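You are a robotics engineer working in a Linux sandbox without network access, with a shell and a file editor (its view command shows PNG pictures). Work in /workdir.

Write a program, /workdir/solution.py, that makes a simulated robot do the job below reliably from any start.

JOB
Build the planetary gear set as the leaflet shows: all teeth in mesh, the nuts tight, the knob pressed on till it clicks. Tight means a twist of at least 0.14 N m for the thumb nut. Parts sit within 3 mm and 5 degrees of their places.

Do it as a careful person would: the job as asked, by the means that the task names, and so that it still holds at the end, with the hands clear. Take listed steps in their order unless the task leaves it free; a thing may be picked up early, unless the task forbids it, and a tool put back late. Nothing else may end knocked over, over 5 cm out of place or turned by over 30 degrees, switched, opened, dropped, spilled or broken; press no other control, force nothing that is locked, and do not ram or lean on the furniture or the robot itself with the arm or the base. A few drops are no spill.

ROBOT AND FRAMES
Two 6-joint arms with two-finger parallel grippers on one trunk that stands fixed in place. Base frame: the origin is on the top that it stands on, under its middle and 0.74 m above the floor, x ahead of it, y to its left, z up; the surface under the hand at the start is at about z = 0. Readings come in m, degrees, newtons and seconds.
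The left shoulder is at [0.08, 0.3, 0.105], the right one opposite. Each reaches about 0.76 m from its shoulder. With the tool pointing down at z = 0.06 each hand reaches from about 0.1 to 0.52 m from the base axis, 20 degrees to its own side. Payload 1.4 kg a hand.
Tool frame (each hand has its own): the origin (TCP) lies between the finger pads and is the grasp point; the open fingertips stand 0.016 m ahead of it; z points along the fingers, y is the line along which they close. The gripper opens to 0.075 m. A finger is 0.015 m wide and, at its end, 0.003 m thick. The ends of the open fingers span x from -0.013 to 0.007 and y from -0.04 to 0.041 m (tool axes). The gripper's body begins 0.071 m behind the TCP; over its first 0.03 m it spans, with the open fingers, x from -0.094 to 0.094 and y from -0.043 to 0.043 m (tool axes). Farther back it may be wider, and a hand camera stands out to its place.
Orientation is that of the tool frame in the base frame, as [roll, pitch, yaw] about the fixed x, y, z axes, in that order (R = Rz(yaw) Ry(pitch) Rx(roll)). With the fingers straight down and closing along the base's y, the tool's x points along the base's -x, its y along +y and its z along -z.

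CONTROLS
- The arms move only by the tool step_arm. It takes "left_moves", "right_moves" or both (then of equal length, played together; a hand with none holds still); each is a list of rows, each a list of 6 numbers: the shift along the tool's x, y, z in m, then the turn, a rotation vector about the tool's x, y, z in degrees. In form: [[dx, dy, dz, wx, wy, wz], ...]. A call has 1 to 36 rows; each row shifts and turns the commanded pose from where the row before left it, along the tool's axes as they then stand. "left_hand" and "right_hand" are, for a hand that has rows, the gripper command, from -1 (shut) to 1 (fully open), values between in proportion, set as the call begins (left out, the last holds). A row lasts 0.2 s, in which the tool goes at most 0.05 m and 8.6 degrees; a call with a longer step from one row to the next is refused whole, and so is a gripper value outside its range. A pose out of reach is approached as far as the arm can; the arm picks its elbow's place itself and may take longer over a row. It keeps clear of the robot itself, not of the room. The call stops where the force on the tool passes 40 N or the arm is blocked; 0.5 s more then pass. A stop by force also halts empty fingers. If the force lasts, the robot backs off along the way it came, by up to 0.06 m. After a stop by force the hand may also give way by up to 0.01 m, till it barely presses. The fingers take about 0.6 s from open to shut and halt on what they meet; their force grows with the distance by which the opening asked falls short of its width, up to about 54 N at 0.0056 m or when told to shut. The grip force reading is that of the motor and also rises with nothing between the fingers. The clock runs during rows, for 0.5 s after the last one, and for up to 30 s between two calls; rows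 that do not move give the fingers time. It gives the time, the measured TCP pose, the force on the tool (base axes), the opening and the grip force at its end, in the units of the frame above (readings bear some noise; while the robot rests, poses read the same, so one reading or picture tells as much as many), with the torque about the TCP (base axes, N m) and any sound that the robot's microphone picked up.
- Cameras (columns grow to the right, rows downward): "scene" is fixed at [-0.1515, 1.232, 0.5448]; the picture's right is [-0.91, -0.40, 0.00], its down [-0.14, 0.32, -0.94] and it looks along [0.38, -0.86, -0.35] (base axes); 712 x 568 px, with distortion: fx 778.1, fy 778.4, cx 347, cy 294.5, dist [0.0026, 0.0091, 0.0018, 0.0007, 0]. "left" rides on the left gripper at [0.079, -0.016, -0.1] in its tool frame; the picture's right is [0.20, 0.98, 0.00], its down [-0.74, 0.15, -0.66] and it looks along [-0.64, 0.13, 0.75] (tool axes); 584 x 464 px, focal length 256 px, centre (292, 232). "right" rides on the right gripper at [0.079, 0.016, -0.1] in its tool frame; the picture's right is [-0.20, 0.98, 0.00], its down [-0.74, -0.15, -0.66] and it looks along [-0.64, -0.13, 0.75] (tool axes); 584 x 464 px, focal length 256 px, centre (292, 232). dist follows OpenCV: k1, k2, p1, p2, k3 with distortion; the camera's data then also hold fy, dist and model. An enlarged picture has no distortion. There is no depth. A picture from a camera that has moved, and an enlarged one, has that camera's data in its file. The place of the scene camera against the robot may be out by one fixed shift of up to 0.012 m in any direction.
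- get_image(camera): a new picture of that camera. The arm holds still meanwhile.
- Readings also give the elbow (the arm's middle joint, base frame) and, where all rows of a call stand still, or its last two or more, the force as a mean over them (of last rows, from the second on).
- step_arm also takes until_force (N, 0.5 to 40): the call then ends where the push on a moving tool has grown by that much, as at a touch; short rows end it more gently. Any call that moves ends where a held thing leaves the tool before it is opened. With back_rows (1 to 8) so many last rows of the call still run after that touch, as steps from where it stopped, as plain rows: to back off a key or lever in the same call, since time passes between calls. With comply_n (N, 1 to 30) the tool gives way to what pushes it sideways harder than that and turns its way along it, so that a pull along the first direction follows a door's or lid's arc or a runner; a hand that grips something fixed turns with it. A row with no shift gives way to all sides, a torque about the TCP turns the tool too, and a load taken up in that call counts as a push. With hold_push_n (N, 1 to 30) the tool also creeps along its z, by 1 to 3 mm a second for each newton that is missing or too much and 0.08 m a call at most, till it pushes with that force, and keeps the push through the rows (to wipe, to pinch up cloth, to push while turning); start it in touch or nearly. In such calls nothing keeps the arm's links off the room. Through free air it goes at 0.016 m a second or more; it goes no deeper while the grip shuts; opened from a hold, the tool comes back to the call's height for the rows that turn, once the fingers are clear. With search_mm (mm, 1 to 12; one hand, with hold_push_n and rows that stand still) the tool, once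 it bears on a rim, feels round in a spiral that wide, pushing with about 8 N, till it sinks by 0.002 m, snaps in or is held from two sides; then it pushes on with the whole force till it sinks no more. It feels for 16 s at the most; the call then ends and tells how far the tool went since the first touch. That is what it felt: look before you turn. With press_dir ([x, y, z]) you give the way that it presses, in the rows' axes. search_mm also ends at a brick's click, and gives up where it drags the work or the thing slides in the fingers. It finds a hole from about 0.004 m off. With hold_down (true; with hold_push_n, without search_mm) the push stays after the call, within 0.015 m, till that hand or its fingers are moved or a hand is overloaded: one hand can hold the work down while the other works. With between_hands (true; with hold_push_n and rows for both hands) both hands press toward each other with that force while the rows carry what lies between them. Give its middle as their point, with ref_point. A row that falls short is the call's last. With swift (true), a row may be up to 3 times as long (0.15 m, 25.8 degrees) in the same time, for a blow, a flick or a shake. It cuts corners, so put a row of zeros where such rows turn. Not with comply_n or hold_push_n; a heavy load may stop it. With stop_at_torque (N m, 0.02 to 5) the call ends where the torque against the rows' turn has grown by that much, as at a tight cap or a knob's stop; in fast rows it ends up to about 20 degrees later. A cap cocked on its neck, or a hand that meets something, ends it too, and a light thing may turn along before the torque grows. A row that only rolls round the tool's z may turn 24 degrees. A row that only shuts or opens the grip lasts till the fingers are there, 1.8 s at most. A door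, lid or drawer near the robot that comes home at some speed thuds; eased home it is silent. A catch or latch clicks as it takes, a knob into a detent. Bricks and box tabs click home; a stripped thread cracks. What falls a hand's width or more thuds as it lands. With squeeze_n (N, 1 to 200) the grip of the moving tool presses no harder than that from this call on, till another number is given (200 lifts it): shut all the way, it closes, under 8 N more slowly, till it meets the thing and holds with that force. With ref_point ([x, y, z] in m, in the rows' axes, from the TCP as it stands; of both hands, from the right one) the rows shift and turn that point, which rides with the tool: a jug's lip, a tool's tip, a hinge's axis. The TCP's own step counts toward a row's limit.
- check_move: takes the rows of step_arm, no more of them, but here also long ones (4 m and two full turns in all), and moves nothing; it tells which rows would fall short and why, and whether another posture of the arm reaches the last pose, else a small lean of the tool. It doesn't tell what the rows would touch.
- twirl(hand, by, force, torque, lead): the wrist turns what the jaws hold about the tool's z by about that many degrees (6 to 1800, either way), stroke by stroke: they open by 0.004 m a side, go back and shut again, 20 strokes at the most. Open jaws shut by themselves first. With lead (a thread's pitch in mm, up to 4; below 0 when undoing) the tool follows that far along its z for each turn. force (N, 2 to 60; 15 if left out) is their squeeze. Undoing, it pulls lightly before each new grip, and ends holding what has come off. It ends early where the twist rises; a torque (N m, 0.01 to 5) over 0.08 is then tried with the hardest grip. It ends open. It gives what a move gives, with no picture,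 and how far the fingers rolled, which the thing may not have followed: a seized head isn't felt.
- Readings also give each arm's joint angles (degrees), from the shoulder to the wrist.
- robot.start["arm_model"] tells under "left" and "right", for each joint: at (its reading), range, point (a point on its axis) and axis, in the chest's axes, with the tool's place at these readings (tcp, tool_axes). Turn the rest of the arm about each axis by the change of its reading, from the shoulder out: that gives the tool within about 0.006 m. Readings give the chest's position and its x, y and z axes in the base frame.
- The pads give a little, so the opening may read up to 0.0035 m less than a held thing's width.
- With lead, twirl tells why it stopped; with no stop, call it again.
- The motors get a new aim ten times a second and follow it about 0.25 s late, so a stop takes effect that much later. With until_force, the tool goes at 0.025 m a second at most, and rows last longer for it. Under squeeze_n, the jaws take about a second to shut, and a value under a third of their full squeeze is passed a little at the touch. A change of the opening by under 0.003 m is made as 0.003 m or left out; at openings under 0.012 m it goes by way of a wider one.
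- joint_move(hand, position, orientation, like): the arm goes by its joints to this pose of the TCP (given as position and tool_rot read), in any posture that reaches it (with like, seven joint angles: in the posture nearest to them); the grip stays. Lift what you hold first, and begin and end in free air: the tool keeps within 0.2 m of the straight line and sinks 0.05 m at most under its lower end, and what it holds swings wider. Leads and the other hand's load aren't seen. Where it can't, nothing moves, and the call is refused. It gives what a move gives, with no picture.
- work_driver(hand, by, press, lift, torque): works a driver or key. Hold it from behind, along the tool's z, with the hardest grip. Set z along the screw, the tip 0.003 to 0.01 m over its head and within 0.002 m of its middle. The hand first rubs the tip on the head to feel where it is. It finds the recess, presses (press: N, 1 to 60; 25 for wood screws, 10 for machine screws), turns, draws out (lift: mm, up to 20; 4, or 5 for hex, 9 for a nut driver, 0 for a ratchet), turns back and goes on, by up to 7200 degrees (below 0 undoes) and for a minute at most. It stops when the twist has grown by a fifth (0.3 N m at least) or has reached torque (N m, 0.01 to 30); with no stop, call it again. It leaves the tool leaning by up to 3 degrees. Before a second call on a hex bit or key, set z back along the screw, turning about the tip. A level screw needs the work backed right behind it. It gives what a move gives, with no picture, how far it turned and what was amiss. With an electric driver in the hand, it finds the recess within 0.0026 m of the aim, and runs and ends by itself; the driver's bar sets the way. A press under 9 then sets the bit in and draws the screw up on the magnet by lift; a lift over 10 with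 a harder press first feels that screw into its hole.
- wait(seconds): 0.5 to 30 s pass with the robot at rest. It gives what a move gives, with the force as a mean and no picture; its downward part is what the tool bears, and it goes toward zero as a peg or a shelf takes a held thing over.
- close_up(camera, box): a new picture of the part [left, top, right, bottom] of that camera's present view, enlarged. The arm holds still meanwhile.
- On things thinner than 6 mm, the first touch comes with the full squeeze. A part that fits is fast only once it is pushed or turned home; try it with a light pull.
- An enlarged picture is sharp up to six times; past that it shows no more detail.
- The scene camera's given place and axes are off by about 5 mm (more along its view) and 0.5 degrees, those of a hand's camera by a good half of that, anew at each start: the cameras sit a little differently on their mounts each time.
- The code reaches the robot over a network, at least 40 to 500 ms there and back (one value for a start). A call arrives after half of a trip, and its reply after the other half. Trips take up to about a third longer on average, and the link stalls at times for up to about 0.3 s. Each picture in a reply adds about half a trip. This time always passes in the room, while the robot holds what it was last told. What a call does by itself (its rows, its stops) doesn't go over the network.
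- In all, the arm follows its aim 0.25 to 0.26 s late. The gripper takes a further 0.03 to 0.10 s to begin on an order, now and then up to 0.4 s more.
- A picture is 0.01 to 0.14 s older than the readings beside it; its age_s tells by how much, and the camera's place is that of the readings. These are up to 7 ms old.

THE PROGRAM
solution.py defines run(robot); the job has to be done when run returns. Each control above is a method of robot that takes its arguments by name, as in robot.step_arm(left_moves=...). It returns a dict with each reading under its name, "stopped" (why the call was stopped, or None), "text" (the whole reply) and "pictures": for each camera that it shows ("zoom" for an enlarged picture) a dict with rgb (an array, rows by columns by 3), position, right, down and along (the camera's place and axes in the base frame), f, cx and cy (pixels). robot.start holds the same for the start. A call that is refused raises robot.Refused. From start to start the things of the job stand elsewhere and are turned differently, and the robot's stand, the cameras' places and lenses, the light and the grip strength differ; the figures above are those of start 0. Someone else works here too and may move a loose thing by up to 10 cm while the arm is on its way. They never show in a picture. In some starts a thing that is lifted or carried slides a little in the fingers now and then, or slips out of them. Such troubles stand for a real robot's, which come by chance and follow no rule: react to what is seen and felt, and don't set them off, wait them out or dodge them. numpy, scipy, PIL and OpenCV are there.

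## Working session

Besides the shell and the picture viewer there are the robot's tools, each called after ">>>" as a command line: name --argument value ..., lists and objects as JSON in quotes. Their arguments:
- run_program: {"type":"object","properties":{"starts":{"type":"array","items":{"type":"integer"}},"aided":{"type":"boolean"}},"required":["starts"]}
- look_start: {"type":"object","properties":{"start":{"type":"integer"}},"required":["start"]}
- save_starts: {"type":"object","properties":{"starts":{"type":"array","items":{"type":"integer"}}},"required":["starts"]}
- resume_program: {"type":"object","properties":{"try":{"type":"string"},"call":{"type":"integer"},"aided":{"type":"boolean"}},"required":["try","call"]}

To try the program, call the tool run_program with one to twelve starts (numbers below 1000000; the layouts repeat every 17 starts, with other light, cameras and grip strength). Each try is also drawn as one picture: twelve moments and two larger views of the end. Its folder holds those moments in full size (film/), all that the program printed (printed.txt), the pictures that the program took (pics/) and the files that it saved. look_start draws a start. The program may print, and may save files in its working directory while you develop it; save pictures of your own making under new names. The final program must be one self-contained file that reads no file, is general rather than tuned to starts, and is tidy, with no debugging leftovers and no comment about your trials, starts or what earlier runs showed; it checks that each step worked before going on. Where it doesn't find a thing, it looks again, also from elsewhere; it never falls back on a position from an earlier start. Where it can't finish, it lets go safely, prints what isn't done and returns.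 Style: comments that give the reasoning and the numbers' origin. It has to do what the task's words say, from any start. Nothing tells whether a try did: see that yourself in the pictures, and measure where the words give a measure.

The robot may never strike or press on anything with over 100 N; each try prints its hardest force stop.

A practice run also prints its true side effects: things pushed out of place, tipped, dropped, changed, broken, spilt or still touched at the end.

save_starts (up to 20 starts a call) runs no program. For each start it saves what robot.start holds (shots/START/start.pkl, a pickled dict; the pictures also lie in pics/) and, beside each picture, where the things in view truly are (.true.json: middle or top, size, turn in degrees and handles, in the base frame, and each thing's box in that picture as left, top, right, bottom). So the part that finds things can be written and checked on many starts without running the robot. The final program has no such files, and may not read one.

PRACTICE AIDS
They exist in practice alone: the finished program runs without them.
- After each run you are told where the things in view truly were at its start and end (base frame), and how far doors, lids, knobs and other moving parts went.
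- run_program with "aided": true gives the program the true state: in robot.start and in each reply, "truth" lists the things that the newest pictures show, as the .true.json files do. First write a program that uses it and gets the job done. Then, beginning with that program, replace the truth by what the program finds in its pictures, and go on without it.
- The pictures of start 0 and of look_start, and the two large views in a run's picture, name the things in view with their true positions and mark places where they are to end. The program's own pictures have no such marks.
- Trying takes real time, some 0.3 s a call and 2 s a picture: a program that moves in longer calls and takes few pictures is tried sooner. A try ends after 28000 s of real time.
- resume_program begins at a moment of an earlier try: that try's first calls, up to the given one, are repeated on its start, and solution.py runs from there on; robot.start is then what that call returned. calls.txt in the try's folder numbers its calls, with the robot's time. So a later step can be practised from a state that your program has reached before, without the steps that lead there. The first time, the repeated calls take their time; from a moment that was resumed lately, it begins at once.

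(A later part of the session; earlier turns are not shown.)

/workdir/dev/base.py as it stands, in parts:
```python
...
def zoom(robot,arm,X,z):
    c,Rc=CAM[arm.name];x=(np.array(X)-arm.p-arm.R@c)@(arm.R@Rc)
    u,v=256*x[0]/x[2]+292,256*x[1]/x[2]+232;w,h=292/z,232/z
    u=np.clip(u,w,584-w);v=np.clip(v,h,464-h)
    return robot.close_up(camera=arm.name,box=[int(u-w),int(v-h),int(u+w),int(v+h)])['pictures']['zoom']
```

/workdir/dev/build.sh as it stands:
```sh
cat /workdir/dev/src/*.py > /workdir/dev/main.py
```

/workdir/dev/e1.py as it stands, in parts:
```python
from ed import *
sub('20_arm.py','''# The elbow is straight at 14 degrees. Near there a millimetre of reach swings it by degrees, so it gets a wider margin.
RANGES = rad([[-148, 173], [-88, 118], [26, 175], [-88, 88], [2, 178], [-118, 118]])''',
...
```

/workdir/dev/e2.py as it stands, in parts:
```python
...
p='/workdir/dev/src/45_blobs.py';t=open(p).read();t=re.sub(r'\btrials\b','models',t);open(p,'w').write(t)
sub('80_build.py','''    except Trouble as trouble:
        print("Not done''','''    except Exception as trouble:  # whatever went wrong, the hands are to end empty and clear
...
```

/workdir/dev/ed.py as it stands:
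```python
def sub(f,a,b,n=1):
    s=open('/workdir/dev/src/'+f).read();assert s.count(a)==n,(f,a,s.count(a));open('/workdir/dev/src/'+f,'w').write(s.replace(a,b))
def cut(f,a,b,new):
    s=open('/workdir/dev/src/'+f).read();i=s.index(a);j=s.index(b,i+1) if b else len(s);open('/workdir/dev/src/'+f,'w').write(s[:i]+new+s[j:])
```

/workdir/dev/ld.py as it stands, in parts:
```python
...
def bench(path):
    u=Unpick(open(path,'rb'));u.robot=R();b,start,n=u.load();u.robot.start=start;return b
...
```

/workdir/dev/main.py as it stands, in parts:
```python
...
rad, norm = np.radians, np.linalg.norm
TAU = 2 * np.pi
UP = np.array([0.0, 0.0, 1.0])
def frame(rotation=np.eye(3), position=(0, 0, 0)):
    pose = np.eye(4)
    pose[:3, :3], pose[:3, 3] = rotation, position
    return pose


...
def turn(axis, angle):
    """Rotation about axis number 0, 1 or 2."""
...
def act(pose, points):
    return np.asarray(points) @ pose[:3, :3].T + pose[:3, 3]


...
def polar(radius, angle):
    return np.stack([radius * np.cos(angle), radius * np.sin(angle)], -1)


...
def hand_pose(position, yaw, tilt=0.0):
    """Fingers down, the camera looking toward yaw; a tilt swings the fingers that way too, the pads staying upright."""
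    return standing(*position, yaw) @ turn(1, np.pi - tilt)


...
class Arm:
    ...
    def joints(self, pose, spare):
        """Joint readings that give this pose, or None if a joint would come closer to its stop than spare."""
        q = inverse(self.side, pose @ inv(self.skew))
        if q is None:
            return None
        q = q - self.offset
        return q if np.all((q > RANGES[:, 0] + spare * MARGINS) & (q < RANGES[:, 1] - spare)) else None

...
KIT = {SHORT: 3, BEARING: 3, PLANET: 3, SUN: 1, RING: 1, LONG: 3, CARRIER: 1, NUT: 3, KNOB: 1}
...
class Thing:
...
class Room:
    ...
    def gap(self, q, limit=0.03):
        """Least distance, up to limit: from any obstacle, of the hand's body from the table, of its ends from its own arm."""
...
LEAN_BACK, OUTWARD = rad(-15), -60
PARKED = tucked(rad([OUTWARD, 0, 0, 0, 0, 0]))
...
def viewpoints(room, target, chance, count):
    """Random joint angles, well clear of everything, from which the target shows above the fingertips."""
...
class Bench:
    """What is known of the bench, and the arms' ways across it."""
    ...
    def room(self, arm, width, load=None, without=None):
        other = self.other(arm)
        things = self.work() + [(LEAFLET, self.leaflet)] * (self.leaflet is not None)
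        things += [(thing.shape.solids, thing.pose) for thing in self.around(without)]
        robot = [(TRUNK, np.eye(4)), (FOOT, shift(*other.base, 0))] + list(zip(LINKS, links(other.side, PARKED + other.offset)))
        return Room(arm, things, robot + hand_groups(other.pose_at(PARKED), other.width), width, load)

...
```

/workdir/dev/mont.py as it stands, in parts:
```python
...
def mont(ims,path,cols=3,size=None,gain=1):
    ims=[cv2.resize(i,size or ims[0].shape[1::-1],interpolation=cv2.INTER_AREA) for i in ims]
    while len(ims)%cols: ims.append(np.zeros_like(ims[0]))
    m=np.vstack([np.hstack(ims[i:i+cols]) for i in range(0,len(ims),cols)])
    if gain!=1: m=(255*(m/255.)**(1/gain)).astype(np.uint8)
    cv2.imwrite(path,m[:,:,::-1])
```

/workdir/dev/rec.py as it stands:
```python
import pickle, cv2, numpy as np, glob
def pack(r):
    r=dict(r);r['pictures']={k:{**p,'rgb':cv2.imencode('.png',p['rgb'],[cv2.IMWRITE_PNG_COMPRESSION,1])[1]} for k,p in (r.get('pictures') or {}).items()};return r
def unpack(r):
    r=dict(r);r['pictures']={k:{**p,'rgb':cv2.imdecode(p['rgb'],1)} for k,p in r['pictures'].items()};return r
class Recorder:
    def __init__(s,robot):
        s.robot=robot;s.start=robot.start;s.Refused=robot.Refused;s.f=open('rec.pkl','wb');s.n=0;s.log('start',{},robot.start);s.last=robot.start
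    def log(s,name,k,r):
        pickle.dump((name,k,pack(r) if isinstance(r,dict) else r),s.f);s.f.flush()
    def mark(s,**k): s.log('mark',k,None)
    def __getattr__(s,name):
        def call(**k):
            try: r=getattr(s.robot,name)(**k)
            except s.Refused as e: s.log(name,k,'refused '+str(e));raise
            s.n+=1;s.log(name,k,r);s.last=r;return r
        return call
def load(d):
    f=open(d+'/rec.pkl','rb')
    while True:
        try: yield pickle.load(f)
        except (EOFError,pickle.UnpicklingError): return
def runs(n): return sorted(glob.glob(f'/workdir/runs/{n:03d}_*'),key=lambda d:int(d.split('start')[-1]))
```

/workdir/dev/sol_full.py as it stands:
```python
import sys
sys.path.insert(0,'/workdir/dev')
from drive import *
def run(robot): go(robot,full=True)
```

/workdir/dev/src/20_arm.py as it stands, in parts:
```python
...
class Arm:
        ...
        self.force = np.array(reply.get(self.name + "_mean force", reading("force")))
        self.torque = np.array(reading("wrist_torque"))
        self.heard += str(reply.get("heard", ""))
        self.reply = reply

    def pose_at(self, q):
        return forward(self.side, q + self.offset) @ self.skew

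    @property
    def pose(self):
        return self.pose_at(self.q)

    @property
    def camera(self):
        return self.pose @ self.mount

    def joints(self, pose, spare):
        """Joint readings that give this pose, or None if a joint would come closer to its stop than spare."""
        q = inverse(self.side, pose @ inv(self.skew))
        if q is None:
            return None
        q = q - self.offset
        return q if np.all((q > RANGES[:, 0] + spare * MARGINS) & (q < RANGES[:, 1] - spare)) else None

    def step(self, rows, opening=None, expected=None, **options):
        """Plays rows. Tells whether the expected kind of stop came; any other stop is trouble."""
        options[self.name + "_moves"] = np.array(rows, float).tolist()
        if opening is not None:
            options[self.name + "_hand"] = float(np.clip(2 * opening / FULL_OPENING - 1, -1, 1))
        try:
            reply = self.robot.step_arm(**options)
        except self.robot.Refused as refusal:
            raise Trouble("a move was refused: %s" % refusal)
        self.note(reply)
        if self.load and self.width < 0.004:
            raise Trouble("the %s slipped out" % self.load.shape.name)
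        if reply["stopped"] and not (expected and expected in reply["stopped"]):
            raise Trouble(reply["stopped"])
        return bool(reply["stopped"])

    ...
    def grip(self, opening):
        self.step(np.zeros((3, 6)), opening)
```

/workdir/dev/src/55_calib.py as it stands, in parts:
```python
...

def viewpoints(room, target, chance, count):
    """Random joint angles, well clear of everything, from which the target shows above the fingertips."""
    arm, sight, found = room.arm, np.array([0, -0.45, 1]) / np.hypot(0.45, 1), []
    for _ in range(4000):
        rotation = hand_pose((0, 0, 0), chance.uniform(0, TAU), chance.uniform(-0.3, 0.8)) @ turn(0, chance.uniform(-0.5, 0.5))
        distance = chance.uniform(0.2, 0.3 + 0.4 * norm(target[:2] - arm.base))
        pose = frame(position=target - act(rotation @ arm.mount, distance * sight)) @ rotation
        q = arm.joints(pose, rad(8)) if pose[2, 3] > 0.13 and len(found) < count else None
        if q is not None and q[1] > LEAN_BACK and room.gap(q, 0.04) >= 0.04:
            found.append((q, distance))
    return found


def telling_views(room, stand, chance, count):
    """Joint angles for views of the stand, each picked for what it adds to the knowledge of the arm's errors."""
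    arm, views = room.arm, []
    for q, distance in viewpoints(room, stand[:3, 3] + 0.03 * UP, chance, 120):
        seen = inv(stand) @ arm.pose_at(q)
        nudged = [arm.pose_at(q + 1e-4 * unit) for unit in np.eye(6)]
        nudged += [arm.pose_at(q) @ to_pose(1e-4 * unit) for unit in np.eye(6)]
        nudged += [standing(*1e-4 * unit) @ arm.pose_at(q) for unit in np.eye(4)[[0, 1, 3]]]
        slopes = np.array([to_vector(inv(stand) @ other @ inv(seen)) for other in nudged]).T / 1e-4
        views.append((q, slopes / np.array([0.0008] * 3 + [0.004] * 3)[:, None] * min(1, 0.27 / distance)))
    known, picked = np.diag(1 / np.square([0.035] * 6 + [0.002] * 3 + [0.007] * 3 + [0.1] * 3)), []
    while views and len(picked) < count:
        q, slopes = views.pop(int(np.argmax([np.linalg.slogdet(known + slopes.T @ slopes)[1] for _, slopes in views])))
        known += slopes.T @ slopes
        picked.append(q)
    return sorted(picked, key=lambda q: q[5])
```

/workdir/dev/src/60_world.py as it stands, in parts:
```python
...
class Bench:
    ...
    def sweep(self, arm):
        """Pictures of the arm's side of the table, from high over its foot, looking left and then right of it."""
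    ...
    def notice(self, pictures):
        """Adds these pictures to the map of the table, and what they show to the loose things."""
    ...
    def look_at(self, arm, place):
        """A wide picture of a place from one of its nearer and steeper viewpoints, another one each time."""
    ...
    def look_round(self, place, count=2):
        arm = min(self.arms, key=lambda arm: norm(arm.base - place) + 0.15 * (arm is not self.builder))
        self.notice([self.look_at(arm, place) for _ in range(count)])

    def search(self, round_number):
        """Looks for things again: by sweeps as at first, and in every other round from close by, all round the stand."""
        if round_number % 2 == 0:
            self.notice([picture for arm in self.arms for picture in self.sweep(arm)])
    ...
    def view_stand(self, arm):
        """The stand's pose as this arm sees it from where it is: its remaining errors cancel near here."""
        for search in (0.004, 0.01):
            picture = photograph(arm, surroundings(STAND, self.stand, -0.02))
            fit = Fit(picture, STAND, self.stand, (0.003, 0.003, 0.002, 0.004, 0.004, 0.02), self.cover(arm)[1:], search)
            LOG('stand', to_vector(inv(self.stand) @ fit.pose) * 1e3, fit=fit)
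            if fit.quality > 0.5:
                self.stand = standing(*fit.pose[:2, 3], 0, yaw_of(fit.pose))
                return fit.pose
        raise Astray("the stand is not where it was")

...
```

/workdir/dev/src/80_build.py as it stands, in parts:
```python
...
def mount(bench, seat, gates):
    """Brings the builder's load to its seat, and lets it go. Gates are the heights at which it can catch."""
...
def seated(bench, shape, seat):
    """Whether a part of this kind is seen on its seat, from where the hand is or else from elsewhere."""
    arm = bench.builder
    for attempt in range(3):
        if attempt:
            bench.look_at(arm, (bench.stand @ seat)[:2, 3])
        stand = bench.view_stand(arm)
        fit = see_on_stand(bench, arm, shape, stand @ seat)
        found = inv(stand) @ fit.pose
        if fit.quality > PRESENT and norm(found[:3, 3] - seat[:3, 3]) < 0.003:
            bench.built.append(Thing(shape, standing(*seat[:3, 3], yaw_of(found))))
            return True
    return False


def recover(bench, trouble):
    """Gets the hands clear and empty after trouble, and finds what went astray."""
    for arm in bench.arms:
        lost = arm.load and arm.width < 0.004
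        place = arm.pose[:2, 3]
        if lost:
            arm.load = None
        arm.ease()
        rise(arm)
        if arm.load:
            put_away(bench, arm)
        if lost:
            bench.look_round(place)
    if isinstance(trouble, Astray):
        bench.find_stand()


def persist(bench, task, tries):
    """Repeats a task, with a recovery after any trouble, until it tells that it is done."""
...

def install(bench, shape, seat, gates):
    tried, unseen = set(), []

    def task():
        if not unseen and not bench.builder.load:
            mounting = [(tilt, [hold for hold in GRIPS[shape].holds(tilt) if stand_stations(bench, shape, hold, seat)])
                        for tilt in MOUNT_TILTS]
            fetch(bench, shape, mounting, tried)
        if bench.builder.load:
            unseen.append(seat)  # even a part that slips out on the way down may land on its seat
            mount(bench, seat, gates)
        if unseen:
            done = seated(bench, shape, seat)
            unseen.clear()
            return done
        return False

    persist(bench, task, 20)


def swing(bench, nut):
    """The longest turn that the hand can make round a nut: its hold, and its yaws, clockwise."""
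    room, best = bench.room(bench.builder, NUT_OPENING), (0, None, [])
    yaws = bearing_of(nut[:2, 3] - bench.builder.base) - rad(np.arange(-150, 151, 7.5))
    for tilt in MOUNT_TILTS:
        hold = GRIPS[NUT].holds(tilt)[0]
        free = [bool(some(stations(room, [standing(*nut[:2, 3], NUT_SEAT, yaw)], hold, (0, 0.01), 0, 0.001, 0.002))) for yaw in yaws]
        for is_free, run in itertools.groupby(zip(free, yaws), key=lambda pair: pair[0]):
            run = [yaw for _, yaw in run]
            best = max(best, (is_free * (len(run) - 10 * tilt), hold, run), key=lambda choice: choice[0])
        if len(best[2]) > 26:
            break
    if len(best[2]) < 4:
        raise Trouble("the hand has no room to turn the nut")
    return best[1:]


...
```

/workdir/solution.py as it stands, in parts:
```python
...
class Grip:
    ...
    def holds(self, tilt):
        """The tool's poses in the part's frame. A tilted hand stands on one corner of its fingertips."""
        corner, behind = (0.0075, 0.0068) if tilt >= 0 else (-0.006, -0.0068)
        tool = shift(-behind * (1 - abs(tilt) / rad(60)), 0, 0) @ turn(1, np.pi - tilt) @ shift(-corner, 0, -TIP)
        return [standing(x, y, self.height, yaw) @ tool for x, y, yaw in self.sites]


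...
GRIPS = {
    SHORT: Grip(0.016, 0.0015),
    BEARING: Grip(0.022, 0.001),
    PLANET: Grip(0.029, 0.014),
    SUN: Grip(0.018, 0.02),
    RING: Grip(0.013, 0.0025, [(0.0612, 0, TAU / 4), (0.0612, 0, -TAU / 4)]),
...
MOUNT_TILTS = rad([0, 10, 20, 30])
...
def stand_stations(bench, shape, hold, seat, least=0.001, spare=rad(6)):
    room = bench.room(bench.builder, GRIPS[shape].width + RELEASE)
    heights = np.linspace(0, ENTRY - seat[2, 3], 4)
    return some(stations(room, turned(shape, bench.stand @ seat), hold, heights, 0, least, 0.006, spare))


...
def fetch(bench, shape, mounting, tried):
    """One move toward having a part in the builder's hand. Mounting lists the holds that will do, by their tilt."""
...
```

View /workdir/runs/034_start94/film.png

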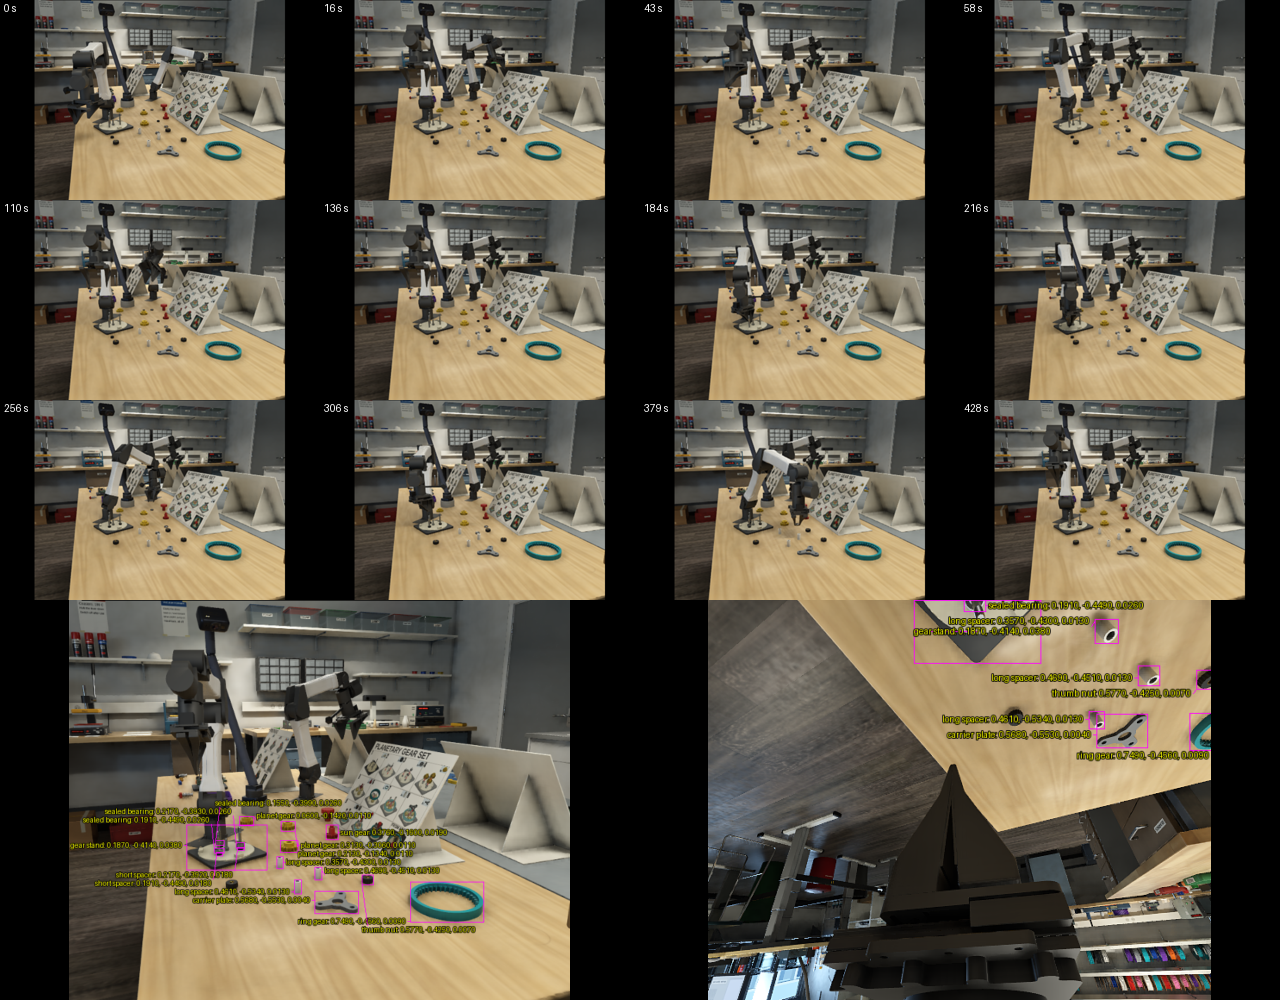

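```bash
cd /workdir/runs; cp ../solution.py ../dev/solution_034.py; ls 034_start94 034_start94/pics | head -20; ls 034_start94/pics | wc -l; sed -n 1,3p 034_start94/calls.txt | cut -c1-300; grep -n -i "stop" 034_start89/calls.txt | cut -c1-250 | head
```

```text
034_start94:
calls.txt
film
film.png
pics
printed.txt
solution.py

034_start94/pics:
000_left.json
000_left.png
000_right.json
000_right.png
000_scene.json
000_scene.png
001_zoom.json
001_zoom.png
003_zoom.json
003_zoom.png
007_zoom.json
320
1 0.1 s close_up
2 3.6 s step_arm
3 3.7 s close_up
```

```bash
cd /workdir/dev; cat > vp.py <<'E'
import sys,pickle,time
from main import *
from rec import load,unpack
LAY=pickle.load(open('layouts.pkl','rb'))
START=unpack(next(load('/workdir/runs/019_start7'))[2])
class Robot: start=START
def mk(s):
    L=LAY[s];b=Bench(Robot());b.stand,b.leaflet=L['stand'],L['leaflet']
    for n,p in L['things']:
        t=Thing([x for x in KIT if x.name==n][0],p);t.votes={t.shape:1};b.loose.append(t)
    b.arms.sort(key=lambda arm: norm(arm.base - b.stand[:2, 3]))
    for a in b.arms: a.q=PARKED.copy()
    return b
if __name__=='__main__':
  b=mk(9);a=b.builder;room=b.room(a,.03)
  for r in (.08,.12,.17,.22,.3,.45,.6,.7,.8):
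    t0=time.time();print(r,[len(viewpoints(room,np.r_[a.base+polar(r,rad(az)),0],b.chance,12)) for az in(-90,-45,0,45,80,100)],'%.1fs'%((time.time()-t0)/6))
E
python vp.py; sed -n '395,428p' ../runs/034_start94/calls.txt | tr '\n' ';'
```

```text
0.08 [0, 0, 0, 0, 0, 0] 0.3s
0.12 [0, 0, 0, 0, 0, 0] 0.3s
0.17 [0, 0, 0, 0, 0, 0] 0.3s
0.22 [12, 4, 12, 12, 10, 1] 0.3s
0.3 [12, 12, 12, 12, 12, 12] 0.2s
0.45 [12, 12, 12, 12, 12, 12] 0.2s
0.6 [12, 12, 12, 12, 12, 12] 0.2s
0.7 [12, 12, 12, 12, 12, 8] 0.3s
0.8 [12, 12, 12, 10, 12, 2] 0.3s
395 414.0 s close_up;396 414.4 s close_up;397 414.6 s close_up;398 415.0 s close_up;399 415.1 s close_up;400 415.5 s close_up;401 415.7 s close_up;402 416.1 s close_up;403 416.2 s close_up;404 416.6 s close_up;405 416.8 s close_up;406 417.2 s close_up;407 417.3 s close_up;408 417.7 s close_up;409 417.9 s close_up;410 418.3 s close_up;411 418.4 s close_up;412 418.8 s close_up;413 419.0 s close_up;414 419.4 s close_up;415 419.5 s close_up;416 419.9 s close_up;417 420.1 s close_up;418 420.5 s close_up;419 420.6 s close_up;420 421.0 s close_up;421 421.2 s close_up;422 421.6 s close_up;423 421.7 s close_up;424 422.1 s close_up;425 422.3 s close_up;426 422.7 s close_up;427 422.8 s close_up;428 427.6 s step_arm;
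```

```bash
cd /workdir/dev; cat > vp2.py <<'E'
from vp import *
def vps(room,target,chance,N,spare,gap,wide):
    arm=room.arm;nj=nl=ng=0;Q=[]
    for _ in range(N):
        sight=np.array([chance.uniform(-wide,wide),-0.45,1]);sight/=norm(sight)
        rotation = hand_pose((0, 0, 0), chance.uniform(0, TAU), chance.uniform(-0.3, 0.8)) @ turn(0, chance.uniform(-0.5, 0.5))
        distance = chance.uniform(0.2, 0.3 + 0.4 * norm(target[:2] - arm.base)+wide*.15)
        pose = frame(position=target - act(rotation @ arm.mount, distance * sight)) @ rotation
        q = arm.joints(pose, rad(spare)) if pose[2, 3] > 0.13 else None
        if q is None: continue
        nj+=1
        if q[1]>LEAN_BACK:
            nl+=1
            if room.gap(q,gap)>=gap: ng+=1;Q.append(q)
    return nj,nl,ng
b=mk(9);a=b.builder;room=b.room(a,.03)
for spare,gap,wide in((8,.04,0),(4,.04,0),(4,.025,0),(8,.04,.5),(5,.03,.5),(5,.03,.7)):
  print(spare,gap,wide)
  for r in (.08,.12,.17):
    print('  ',r,[vps(room,np.r_[a.base+polar(r,rad(az)),0],b.chance,4000,spare,gap,wide) for az in(-90,-45,0,45,80,100)])
E
python vp2.py
```

```text
8 0.04 0
   0.08 [(0, 0, 0), (0, 0, 0), (0, 0, 0), (0, 0, 0), (0, 0, 0), (0, 0, 0)]
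   0.12 [(0, 0, 0), (0, 0, 0), (0, 0, 0), (0, 0, 0), (0, 0, 0), (0, 0, 0)]
   0.17 [(18, 0, 0), (22, 0, 0), (16, 0, 0), (17, 0, 0), (13, 0, 0), (12, 0, 0)]
4 0.04 0
   0.08 [(0, 0, 0), (0, 0, 0), (0, 0, 0), (0, 0, 0), (0, 0, 0), (0, 0, 0)]
   0.12 [(0, 0, 0), (1, 0, 0), (0, 0, 0), (2, 0, 0), (0, 0, 0), (1, 0, 0)]
   0.17 [(53, 6, 6), (66, 5, 1), (53, 5, 4), (62, 8, 8), (60, 4, 3), (58, 2, 1)]
4 0.025 0
   0.08 [(0, 0, 0), (0, 0, 0), (0, 0, 0), (0, 0, 0), (0, 0, 0), (0, 0, 0)]
   0.12 [(2, 0, 0), (0, 0, 0), (3, 0, 0), (0, 0, 0), (1, 0, 0), (2, 0, 0)]
   0.17 [(59, 2, 2), (66, 6, 6), (62, 5, 5), (58, 2, 2), (64, 5, 5), (68, 4, 3)]
8 0.04 0.5
   0.08 [(0, 0, 0), (0, 0, 0), (1, 0, 0), (0, 0, 0), (0, 0, 0), (1, 0, 0)]
   0.12 [(11, 0, 0), (9, 0, 0), (6, 0, 0), (7, 0, 0), (10, 0, 0), (15, 0, 0)]
   0.17 [(52, 5, 5), (49, 5, 2), (42, 5, 4), (35, 6, 6), (43, 7, 6), (41, 4, 2)]
5 0.03 0.5
   0.08 [(1, 0, 0), (1, 0, 0), (2, 0, 0), (1, 0, 0), (3, 0, 0), (1, 0, 0)]
   0.12 [(18, 1, 1), (23, 3, 3), (23, 1, 1), (29, 0, 0), (17, 1, 1), (30, 2, 0)]
   0.17 [(79, 11, 10), (89, 10, 10), (82, 15, 15), (79, 12, 12), (71, 8, 6), (77, 14, 7)]
5 0.03 0.7
   0.08 [(18, 2, 2), (12, 0, 0), (14, 0, 0), (10, 0, 0), (11, 1, 1), (17, 2, 1)]
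   0.12 [(34, 3, 3), (48, 6, 6), (33, 3, 3), (49, 10, 10), (46, 10, 10), (47, 8, 5)]
   0.17 [(78, 20, 20), (85, 30, 30), (85, 24, 24), (101, 27, 25), (83, 21, 15), (94, 31, 13)]
```

```bash
cd /workdir/dev; cat > e3.py <<'E'
from ed import *
cut('55_calib.py','def viewpoints(','def telling_views(','''def viewpoints(room, target, chance, count):
    """Random joint angles, well clear of everything, from which the target shows above the fingertips.

    What lies close to the arm's foot can only be brought into the sides of the picture.
    """
    arm, found = room.arm, []
    for aside in (0, 0.35, 0.7, 0.8):
        for _ in range(4000):
            rotation = hand_pose((0, 0, 0), chance.uniform(0, TAU), chance.uniform(-0.3, 0.8)) @ turn(0, chance.uniform(-0.5, 0.5))
            sight = np.array([chance.choice([-aside, aside]), -0.45, 1])
            distance = chance.uniform(0.2, 0.3 + 0.4 * norm(target[:2] - arm.base) + 0.1 * aside)
            pose = frame(position=target - act(rotation @ arm.mount, distance * sight / norm(sight))) @ rotation
            q = arm.joints(pose, rad(6)) if pose[2, 3] > 0.13 and len(found) < count else None
            if q is not None and q[1] > LEAN_BACK and room.gap(q, 0.04) >= 0.04:
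                found.append((q, distance))
        if len(found) > count / 4:
            break
    return found


''')
sub('60_world.py','''        arm = min(self.arms, key=lambda arm: norm(arm.base - place) + 0.15 * (arm is not self.builder))
        self.notice([self.look_at(arm, place) for _ in range(count)])
''','''        arm = min(self.arms, key=lambda arm: norm(arm.base - place) + 0.15 * (arm is not self.builder))
        try:
            self.notice([self.look_at(arm, place) for _ in range(count)])
        except Trouble:
            self.notice(self.sweep(arm))
''')
sub('80_build.py','''        if attempt:
            bench.look_at(arm, (bench.stand @ seat)[:2, 3])
''','''        if attempt:
            with contextlib.suppress(Trouble):
                bench.look_at(arm, (bench.stand @ seat)[:2, 3])
''')
E
python e3.py; sh build.sh; python vp.py; python - <<'E'
import sys; sys.path.insert(0,'/workdir/dev')
from vp import *
print([(s,[len(viewpoints(b.room(a,.075),b.stand[:3,3]+.03*UP,b.chance,120)) for a in b.arms]) for s in range(17) for b in [mk(s)]])
E
cat mont.py
```

```text
0.08 [11, 12, 7, 12, 10, 8] 0.9s
0.12 [12, 12, 4, 12, 12, 8] 0.8s
0.17 [12, 12, 12, 12, 12, 9] 0.6s
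0.22 [12, 12, 12, 12, 11, 6] 0.3s
0.3 [12, 12, 12, 12, 12, 12] 0.2s
0.45 [12, 12, 12, 12, 12, 12] 0.2s
0.6 [12, 12, 12, 12, 12, 12] 0.2s
0.7 [12, 12, 12, 12, 12, 6] 0.3s
0.8 [12, 12, 12, 5, 10, 9] 0.3s
[(0, [120, 120]), (1, [120, 53]), (2, [120, 56]), (3, [120, 53]), (4, [120, 120]), (5, [120, 101]), (6, [120, 85]), (7, [120, 120]), (8, [120, 68]), (9, [97, 50]), (10, [120, 57]), (11, [120, 120]), (12, [120, 74]), (13, [120, 46]), (14, [120, 120]), (15, [120, 120]), (16, [120, 120])]
import cv2,numpy as np
def mont(ims,path,cols=3,size=None,gain=1):
    ims=[cv2.resize(i,size or ims[0].shape[1::-1],interpolation=cv2.INTER_AREA) for i in ims]
    while len(ims)%cols: ims.append(np.zeros_like(ims[0]))
    m=np.vstack([np.hstack(ims[i:i+cols]) for i in range(0,len(ims),cols)])
    if gain!=1: m=(255*(m/255.)**(1/gain)).astype(np.uint8)
    cv2.imwrite(path,m[:,:,::-1])
```

```bash
cd /workdir/dev; cat > pm.py <<'E'
import sys,glob,cv2,numpy as np
from mont import mont
d=glob.glob('/workdir/runs/*'+sys.argv[1])[-1];lo,hi=map(int,sys.argv[2:4])
fs=[f for f in sorted(glob.glob(d+'/pics/*zoom.png'),key=lambda f:int(f.split('/')[-1].split('_')[0])) if lo<=int(f.split('/')[-1].split('_')[0])<=hi]
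ims=[]
for f in fs:
    im=cv2.resize(cv2.imread(f)[:,:,::-1],(200,160),interpolation=cv2.INTER_AREA).copy();cv2.putText(im,f.split('/')[-1].split('_')[0],(3,14),0,.5,(0,255,0),1);ims.append(im)
mont(ims,'a.png',7);print(len(ims))
E
for s in 90 91 86 89; do echo $s; awk '{c=substr($4,1,2); m["cl"]="c";m["st"]="s";m["ch"]="k"; if(NR%50==1)printf " [%d]",NR; if(NR>150&&NR<620)printf "%s",m[c]}' ../runs/034_start$s/calls.txt | cut -c1-620; echo; done
```

```text
90
 [1] [51] [101] [151]ssssssssssccscscssssscsccssssssssssssccscscssscscc [201]sssssssssssccscscsssssscsccsssssssssssccscscssssss [251]csccssssssssssccsssssssssccscscsssscsccsssssssssss [301]cckksccskscscssscsccsccssssssccscscsssssscsccsccss [351]sssssssccsccssccssccsccsccssccscckkkksckskkkkkksck [401]scssscksccsccssssssssssccscscsssssscsccsccssssccss [451]ssssssccsscscssssssccsccssccsccsccsccsccsccsccsccs [501]ccsccsccsccsccsccsccskkscscssssssckscsssssskscscss [551]sscsccscccccssssssssccscscssscsccsssssssssssssccsc [601]scsssscsccssssssssc [651] [701] [751] [801] [851] [901] [951] [1001] [1051] [1101]

91
 [1] [51] [101] [151]ssccscscsssscsccsssssssssssccscscssscsccssssssssss [201]ssccscscsssssscsccssssssssccscscsssssscsccssssssss [251]ssccscscsssssscsccssssssssssssscckkkkkkksckskscscs [301]sscsccsccssssscckkkkkkkkksccssccscckkkkkkksckskscs [351]csssscsccsccsssssssscckkkkkkkkkkkkkkkkkkskkkkkkkkk [401]kkkkkkkkkkksccsccsccsccsccsccsccsccsccsccsccsccscc [451]sccsccskkkkkkkkkkkkkkkkkkkkkkkkkkkkkkkkkkkkkkkscks [501]cssssssckscssssssscscsssssscsccsccsssssccscscsssss [551]scsccsccsssccssssssssccssccsccsccsccsccsccsccsccsc [601]csccsccsccsccsccscc [651] [701] [751] [801] [851] [901] [951] [1001] [1051] [1101]

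86
 [1] [51] [101] [151]scsssscksccssssssssssccscscsssscsccssssssssssssssc [201]cscscsssssscsccssssssssssccscscssssscsccssssssssss [251]sssscccscscsssssscsccsssssssssssssccscscsssssscscc [301]ssssssssssssscckksckscssscksccsccsssssccscscsssscs [351]ccsccssssssssssccscsccssccsccscscssscsccsccsssssss [401]sssssccsssssssccscscsssssscsccsccsssssccssssssssss [451]ccsscscsssssssccsccsscscssssssccsccsscscsssssccscc [501]ssccsccsccsccsccsccsccsccsccsccsccsccsccsccsccsscs [551]csssssscscssssssssscscsssssssccsccssccsccsccsccscc [601]sccsccsccsccsccsccs [651] [701] [751] [801] [851] [901] [951] [1001] [1051] [1101]

89
 [1] [51] [101] [151]sssssssssccscscsssscsccssssssssssssccscscsssssscsc [201]cssssssssssscckksckscsssssscksccssssssssssccscscss [251]scsccsssssssssccscscssssscsccsssssssssccksckscssss [301]sscsccsccsssssccscscssscsccsccssssssccskksccsccscc [351]sccsccsccsccsccsccsccsccsccsccsccsccskkkkkksckscss [401]ssckscssssssssskscscssssscsccsccssssssscckksckscss [451]ssscksccsccsssssccsssssccssccsccsccsccsccsccsccscc [501]sccsccsccsccsccsccsccskscscsssssscscssssssscscssss [551]csccscccccsssssssccscscssscsccsssssssssssssccscscs [601]sssscsccssssssssssc [651] [701] [751] [801] [851] [901] [951] [1001]
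```

```bash
cd /workdir/dev; python pm.py 034_start90 355 400
```

```text
16
```

View /workdir/dev/a.png

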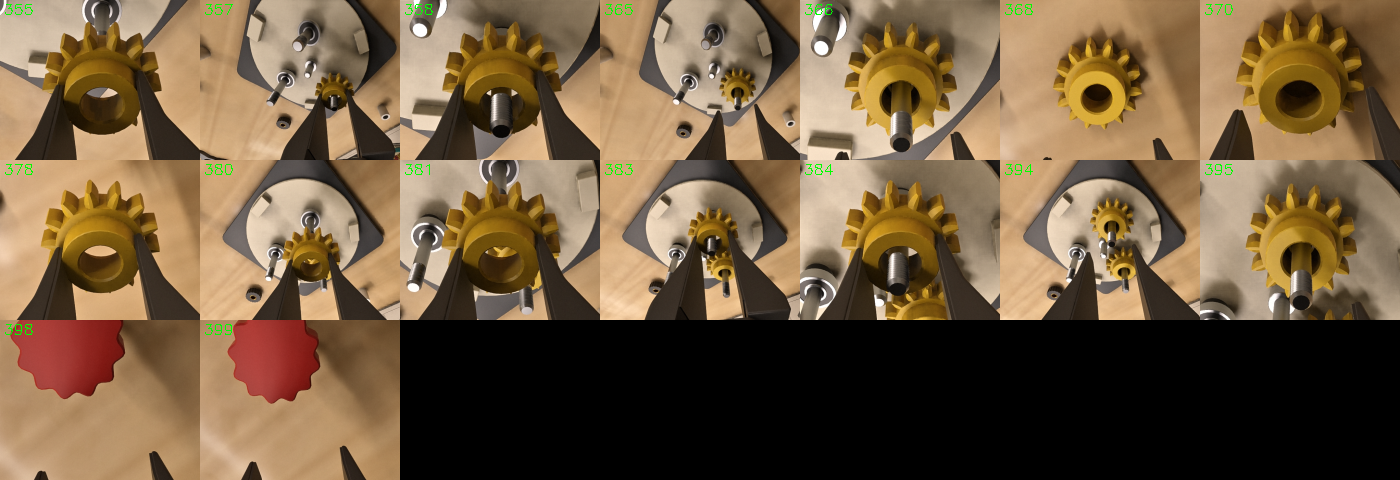

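```bash
cd /workdir/dev; python pm.py 034_start90 400 450
```

```text
18
```

View /workdir/dev/a.png

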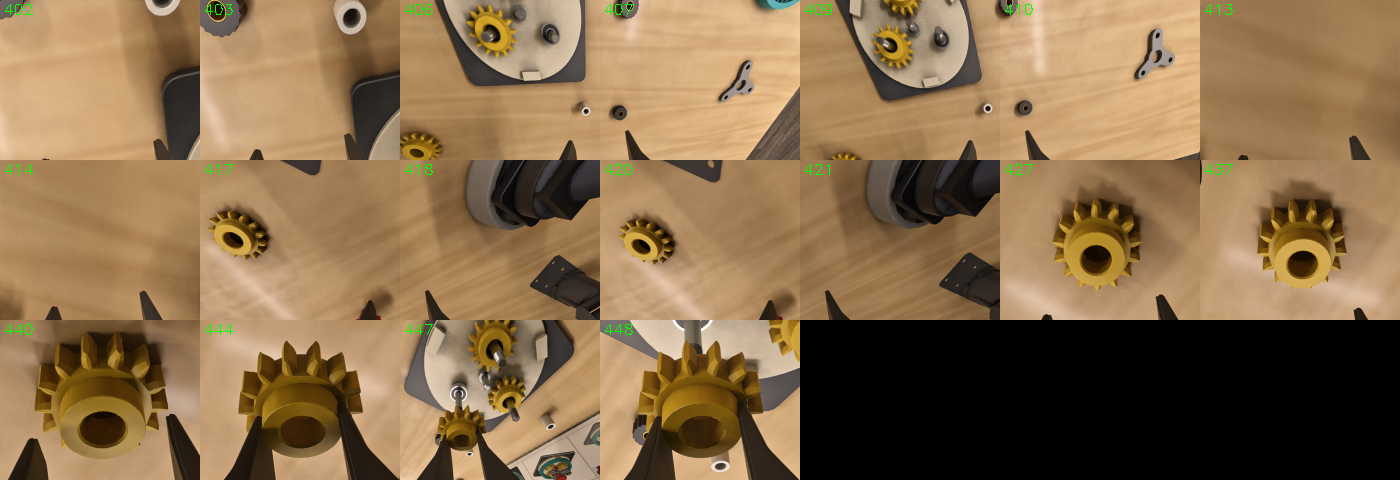

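```bash
cd /workdir/dev; for s in 93; do echo $s; awk '{c=substr($4,1,2); m["cl"]="c";m["st"]="s";m["ch"]="k"; if(NR%50==1&&NR>600)printf " [%d]",NR; if(NR>600)printf "%s",m[c]}' ../runs/034_start$s/calls.txt | cut -c1-620; echo; done; ls ../runs/034_start93/pics | grep png | cut -d_ -f1 | sort -n | tail -130 | tr '\n' ' '
```

```text
93
 [601]scsssssscsccssssssssccscsscssssscsssssscsssssscsss [651]ssscssssssscssssssscsssssscssssssscssssssscsssssss [701]sscsscscsssssscsccsssssssssssccssssssssssssccsssss [751]sssssssscssssssccsccccsccccscscssscsccsssssssssscc [801]scsscssssscssssscssssssscsssssscsssssscssssscsssss [851]csssssscsssssscssssssssscsscscsssssscsccssssssssss [901]sccscsscssssscssssscssssscssssscssssssscsssssscsss [951]sssscssssssscsssssscssssssssssscsscscsssscsccsssss [1001]sccssccsssssssssssssssss

494 496 505 507 513 515 516 518 519 520 521 522 530 531 533 535 539 541 542 554 555 557 559 564 566 567 577 578 591 592 594 596 603 606 607 617 618 620 622 627 629 630 642 643 645 647 654 656 657 666 667 669 672 679 686 694 701 710 718 726 734 743 753 756 758 765 767 768 781 782 795 796 811 818 819 821 822 823 824 826 827 828 829 831 833 837 839 840 851 852 854 857 864 870 878 886 893 899 906 913 920 930 933 935 943 945 946 958 959 961 964 970 976 983 989 997 1004 1013 1021 1028 1041 1044 1046 1051 1053 1054 1061 1062 1065 1066 
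```

```bash
cd /workdir/dev; python pm.py 034_start93 756 854
```

```text
28
```

View /workdir/dev/a.png

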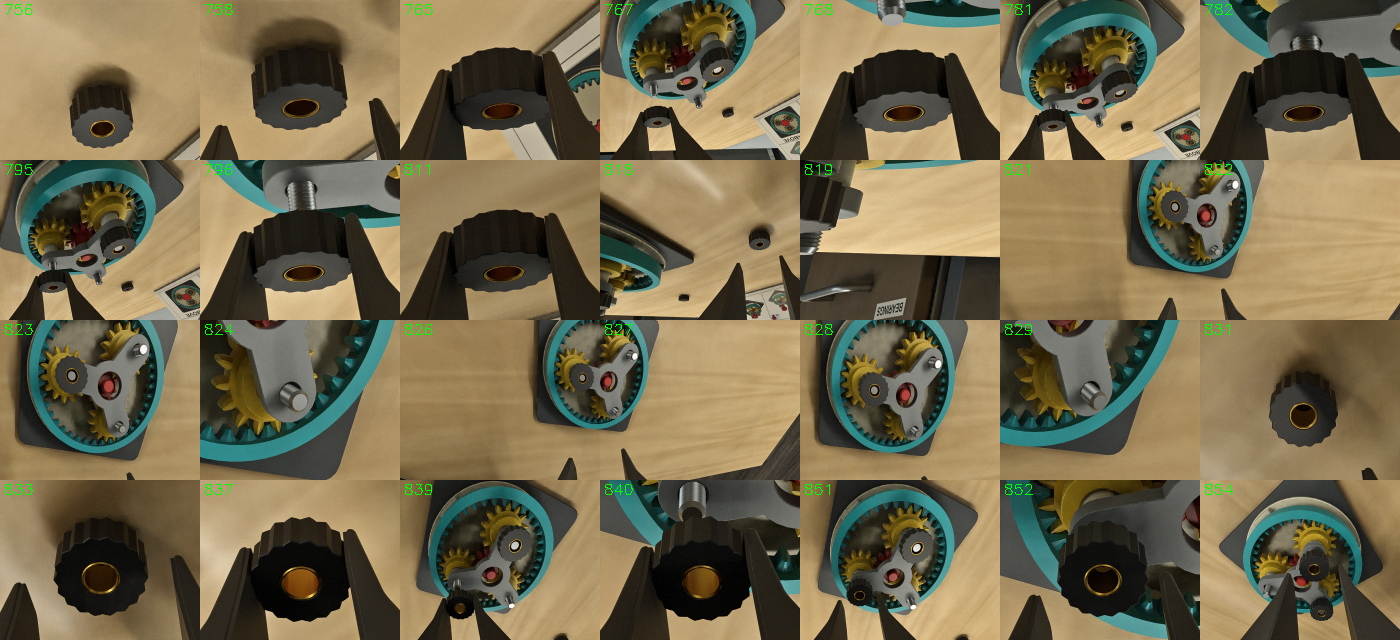

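```bash
cd /workdir/runs; cat 03[03]_*/log.txt | grep -E "^[0-9]+ stand " | grep -oE "q[0-9.]+ n[0-9]+" | sed 's/[qn]//g' | sort -k2 -n | awk '{a[NR]=$2; q[NR]=$1} END{print NR; for(i=1;i<=10;i++) printf "%s/%s ", a[i],q[i]; print a[int(NR*.05)], a[int(NR*.5)]}'; for k in "short spacer" bearing "planet gear" "sun gear" "ring gear" "long spacer" carrier "thumb nut" knob; do echo -n "$k: "; cat 03[03]_*/log.txt | grep -E "^[0-9]+ seen $k" | grep -oE "q[0-9.]+ n[0-9]+" | sed 's/[qn]//g' | awk '$1>0.45' | sort -k2 -n | awk '{a[NR]=$2; q[NR]=$1} END{printf "%d: ",NR; for(i=1;i<=4;i++) printf "%s/%s ", a[i],q[i]; print a[int(NR*.5)]}'; done; cat 03[03]_*/log.txt | grep "==== pick" | grep -oE "tilt [-0-9.e]+" | awk '{printf "%d\n",$2+0.5}' | sort -n | uniq -c | tr '\n' ';'
```

```text
1146
56/0.80 57/0.65 58/0.66 58/0.86 74/0.74 77/0.77 82/0.80 83/0.76 83/0.77 85/0.80 156 360
short spacer: 72: 67/0.75 67/0.78 67/0.97 68/0.84 91
bearing: 72: 148/0.89 148/0.93 149/0.94 149/0.95 153
planet gear: 147: 98/0.84 99/0.84 103/0.79 105/0.81 264
sun gear: 24: 172/0.92 173/0.95 185/0.92 199/0.88 216
ring gear: 24: 258/0.98 259/0.93 262/0.97 285/0.94 340
long spacer: 73: 62/0.85 62/0.89 63/0.71 63/0.76 64
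carrier: 22: 110/0.97 115/0.95 115/0.96 118/0.96 165
thumb nut: 778: 213/0.64 213/0.66 213/0.69 213/0.74 216
knob: 41: 133/0.93 133/0.95 134/0.92 134/0.93 146
    394 0;      9 10;      5 15;     41 20;      2 25;     28 30;     16 40;      7 45;
```

```bash
cd /workdir/dev; cat > e4.py <<'E'
from ed import *
sub('60_world.py','if fit.quality > 0.5:\n                self.stand =','if fit.quality > 0.5 and fit.count > 50:\n                self.stand =')
sub('20_arm.py','''    def joints(self, pose, spare):''','''    @property
    def emptied(self):
        """Whether the fingers have shut on nothing: the thinnest part is 10 mm across in their grip."""
        return self.width < 0.004

    def joints(self, pose, spare):''')
sub('20_arm.py','if self.load and self.width < 0.004:','if self.load and self.emptied:')
sub('80_build.py','lost = arm.load and arm.width < 0.004','lost = arm.load and arm.emptied')
cut('80_build.py','def install(','def swing(','''def install(bench, shape, seat, gates):
    arm, tried, unseen = bench.builder, set(), False

    def task():
        nonlocal unseen
        if not unseen and not arm.load:
            mounting = [(tilt, [hold for hold in GRIPS[shape].holds(tilt) if stand_stations(bench, shape, hold, seat)])
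                        for tilt in MOUNT_TILTS]
            fetch(bench, shape, mounting, tried)
        if arm.load:
            try:
                mount(bench, seat, gates)
            finally:
                unseen = not arm.load or arm.emptied  # even a part that slips out on the way down may land on its seat
        done = unseen and seated(bench, shape, seat)
        unseen = False
        return done

    persist(bench, task, 20)


''')
E
python e4.py; sh build.sh; python fake.py "[9,4]" | cut -c1-200; cp sol_full.py /workdir/solution.py; cd /workdir/runs; rm -rf 00* 01[0-8]* 02*; du -sh .
```

```text
== 9 right r 0.17 OK {'calls': 328, 'rows': 2487, 'checks': 204} 39s
     ==== rake ring gear [ 749. -456.] 0.10 [45. 25.] 1
     ==== pick ring gear right [ 651. -477.] r 0.62 tilt 40.00
     ==== put down ring gear [ 360. -280.    0.]
     ==== pick carrier right [ 568. -553.] r 0.57 tilt 40.00
     ==== put down carrier [ 360. -320.    0.]
     ==== screw 247.50 0.00
     ==== screw 247.50 0.00
     ==== screw 247.50 0.00
== 4 right r 0.29 OK {'calls': 292, 'rows': 2185, 'checks': 28} 32s
     ==== pick ring gear right [ 703. -347.] r 0.64 tilt 40.00
     ==== put down ring gear [ 300. -480.    0.]
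     ==== screw 247.50 0.00
     ==== screw 247.50 0.00
     ==== screw 247.50 0.00
14G	.
```

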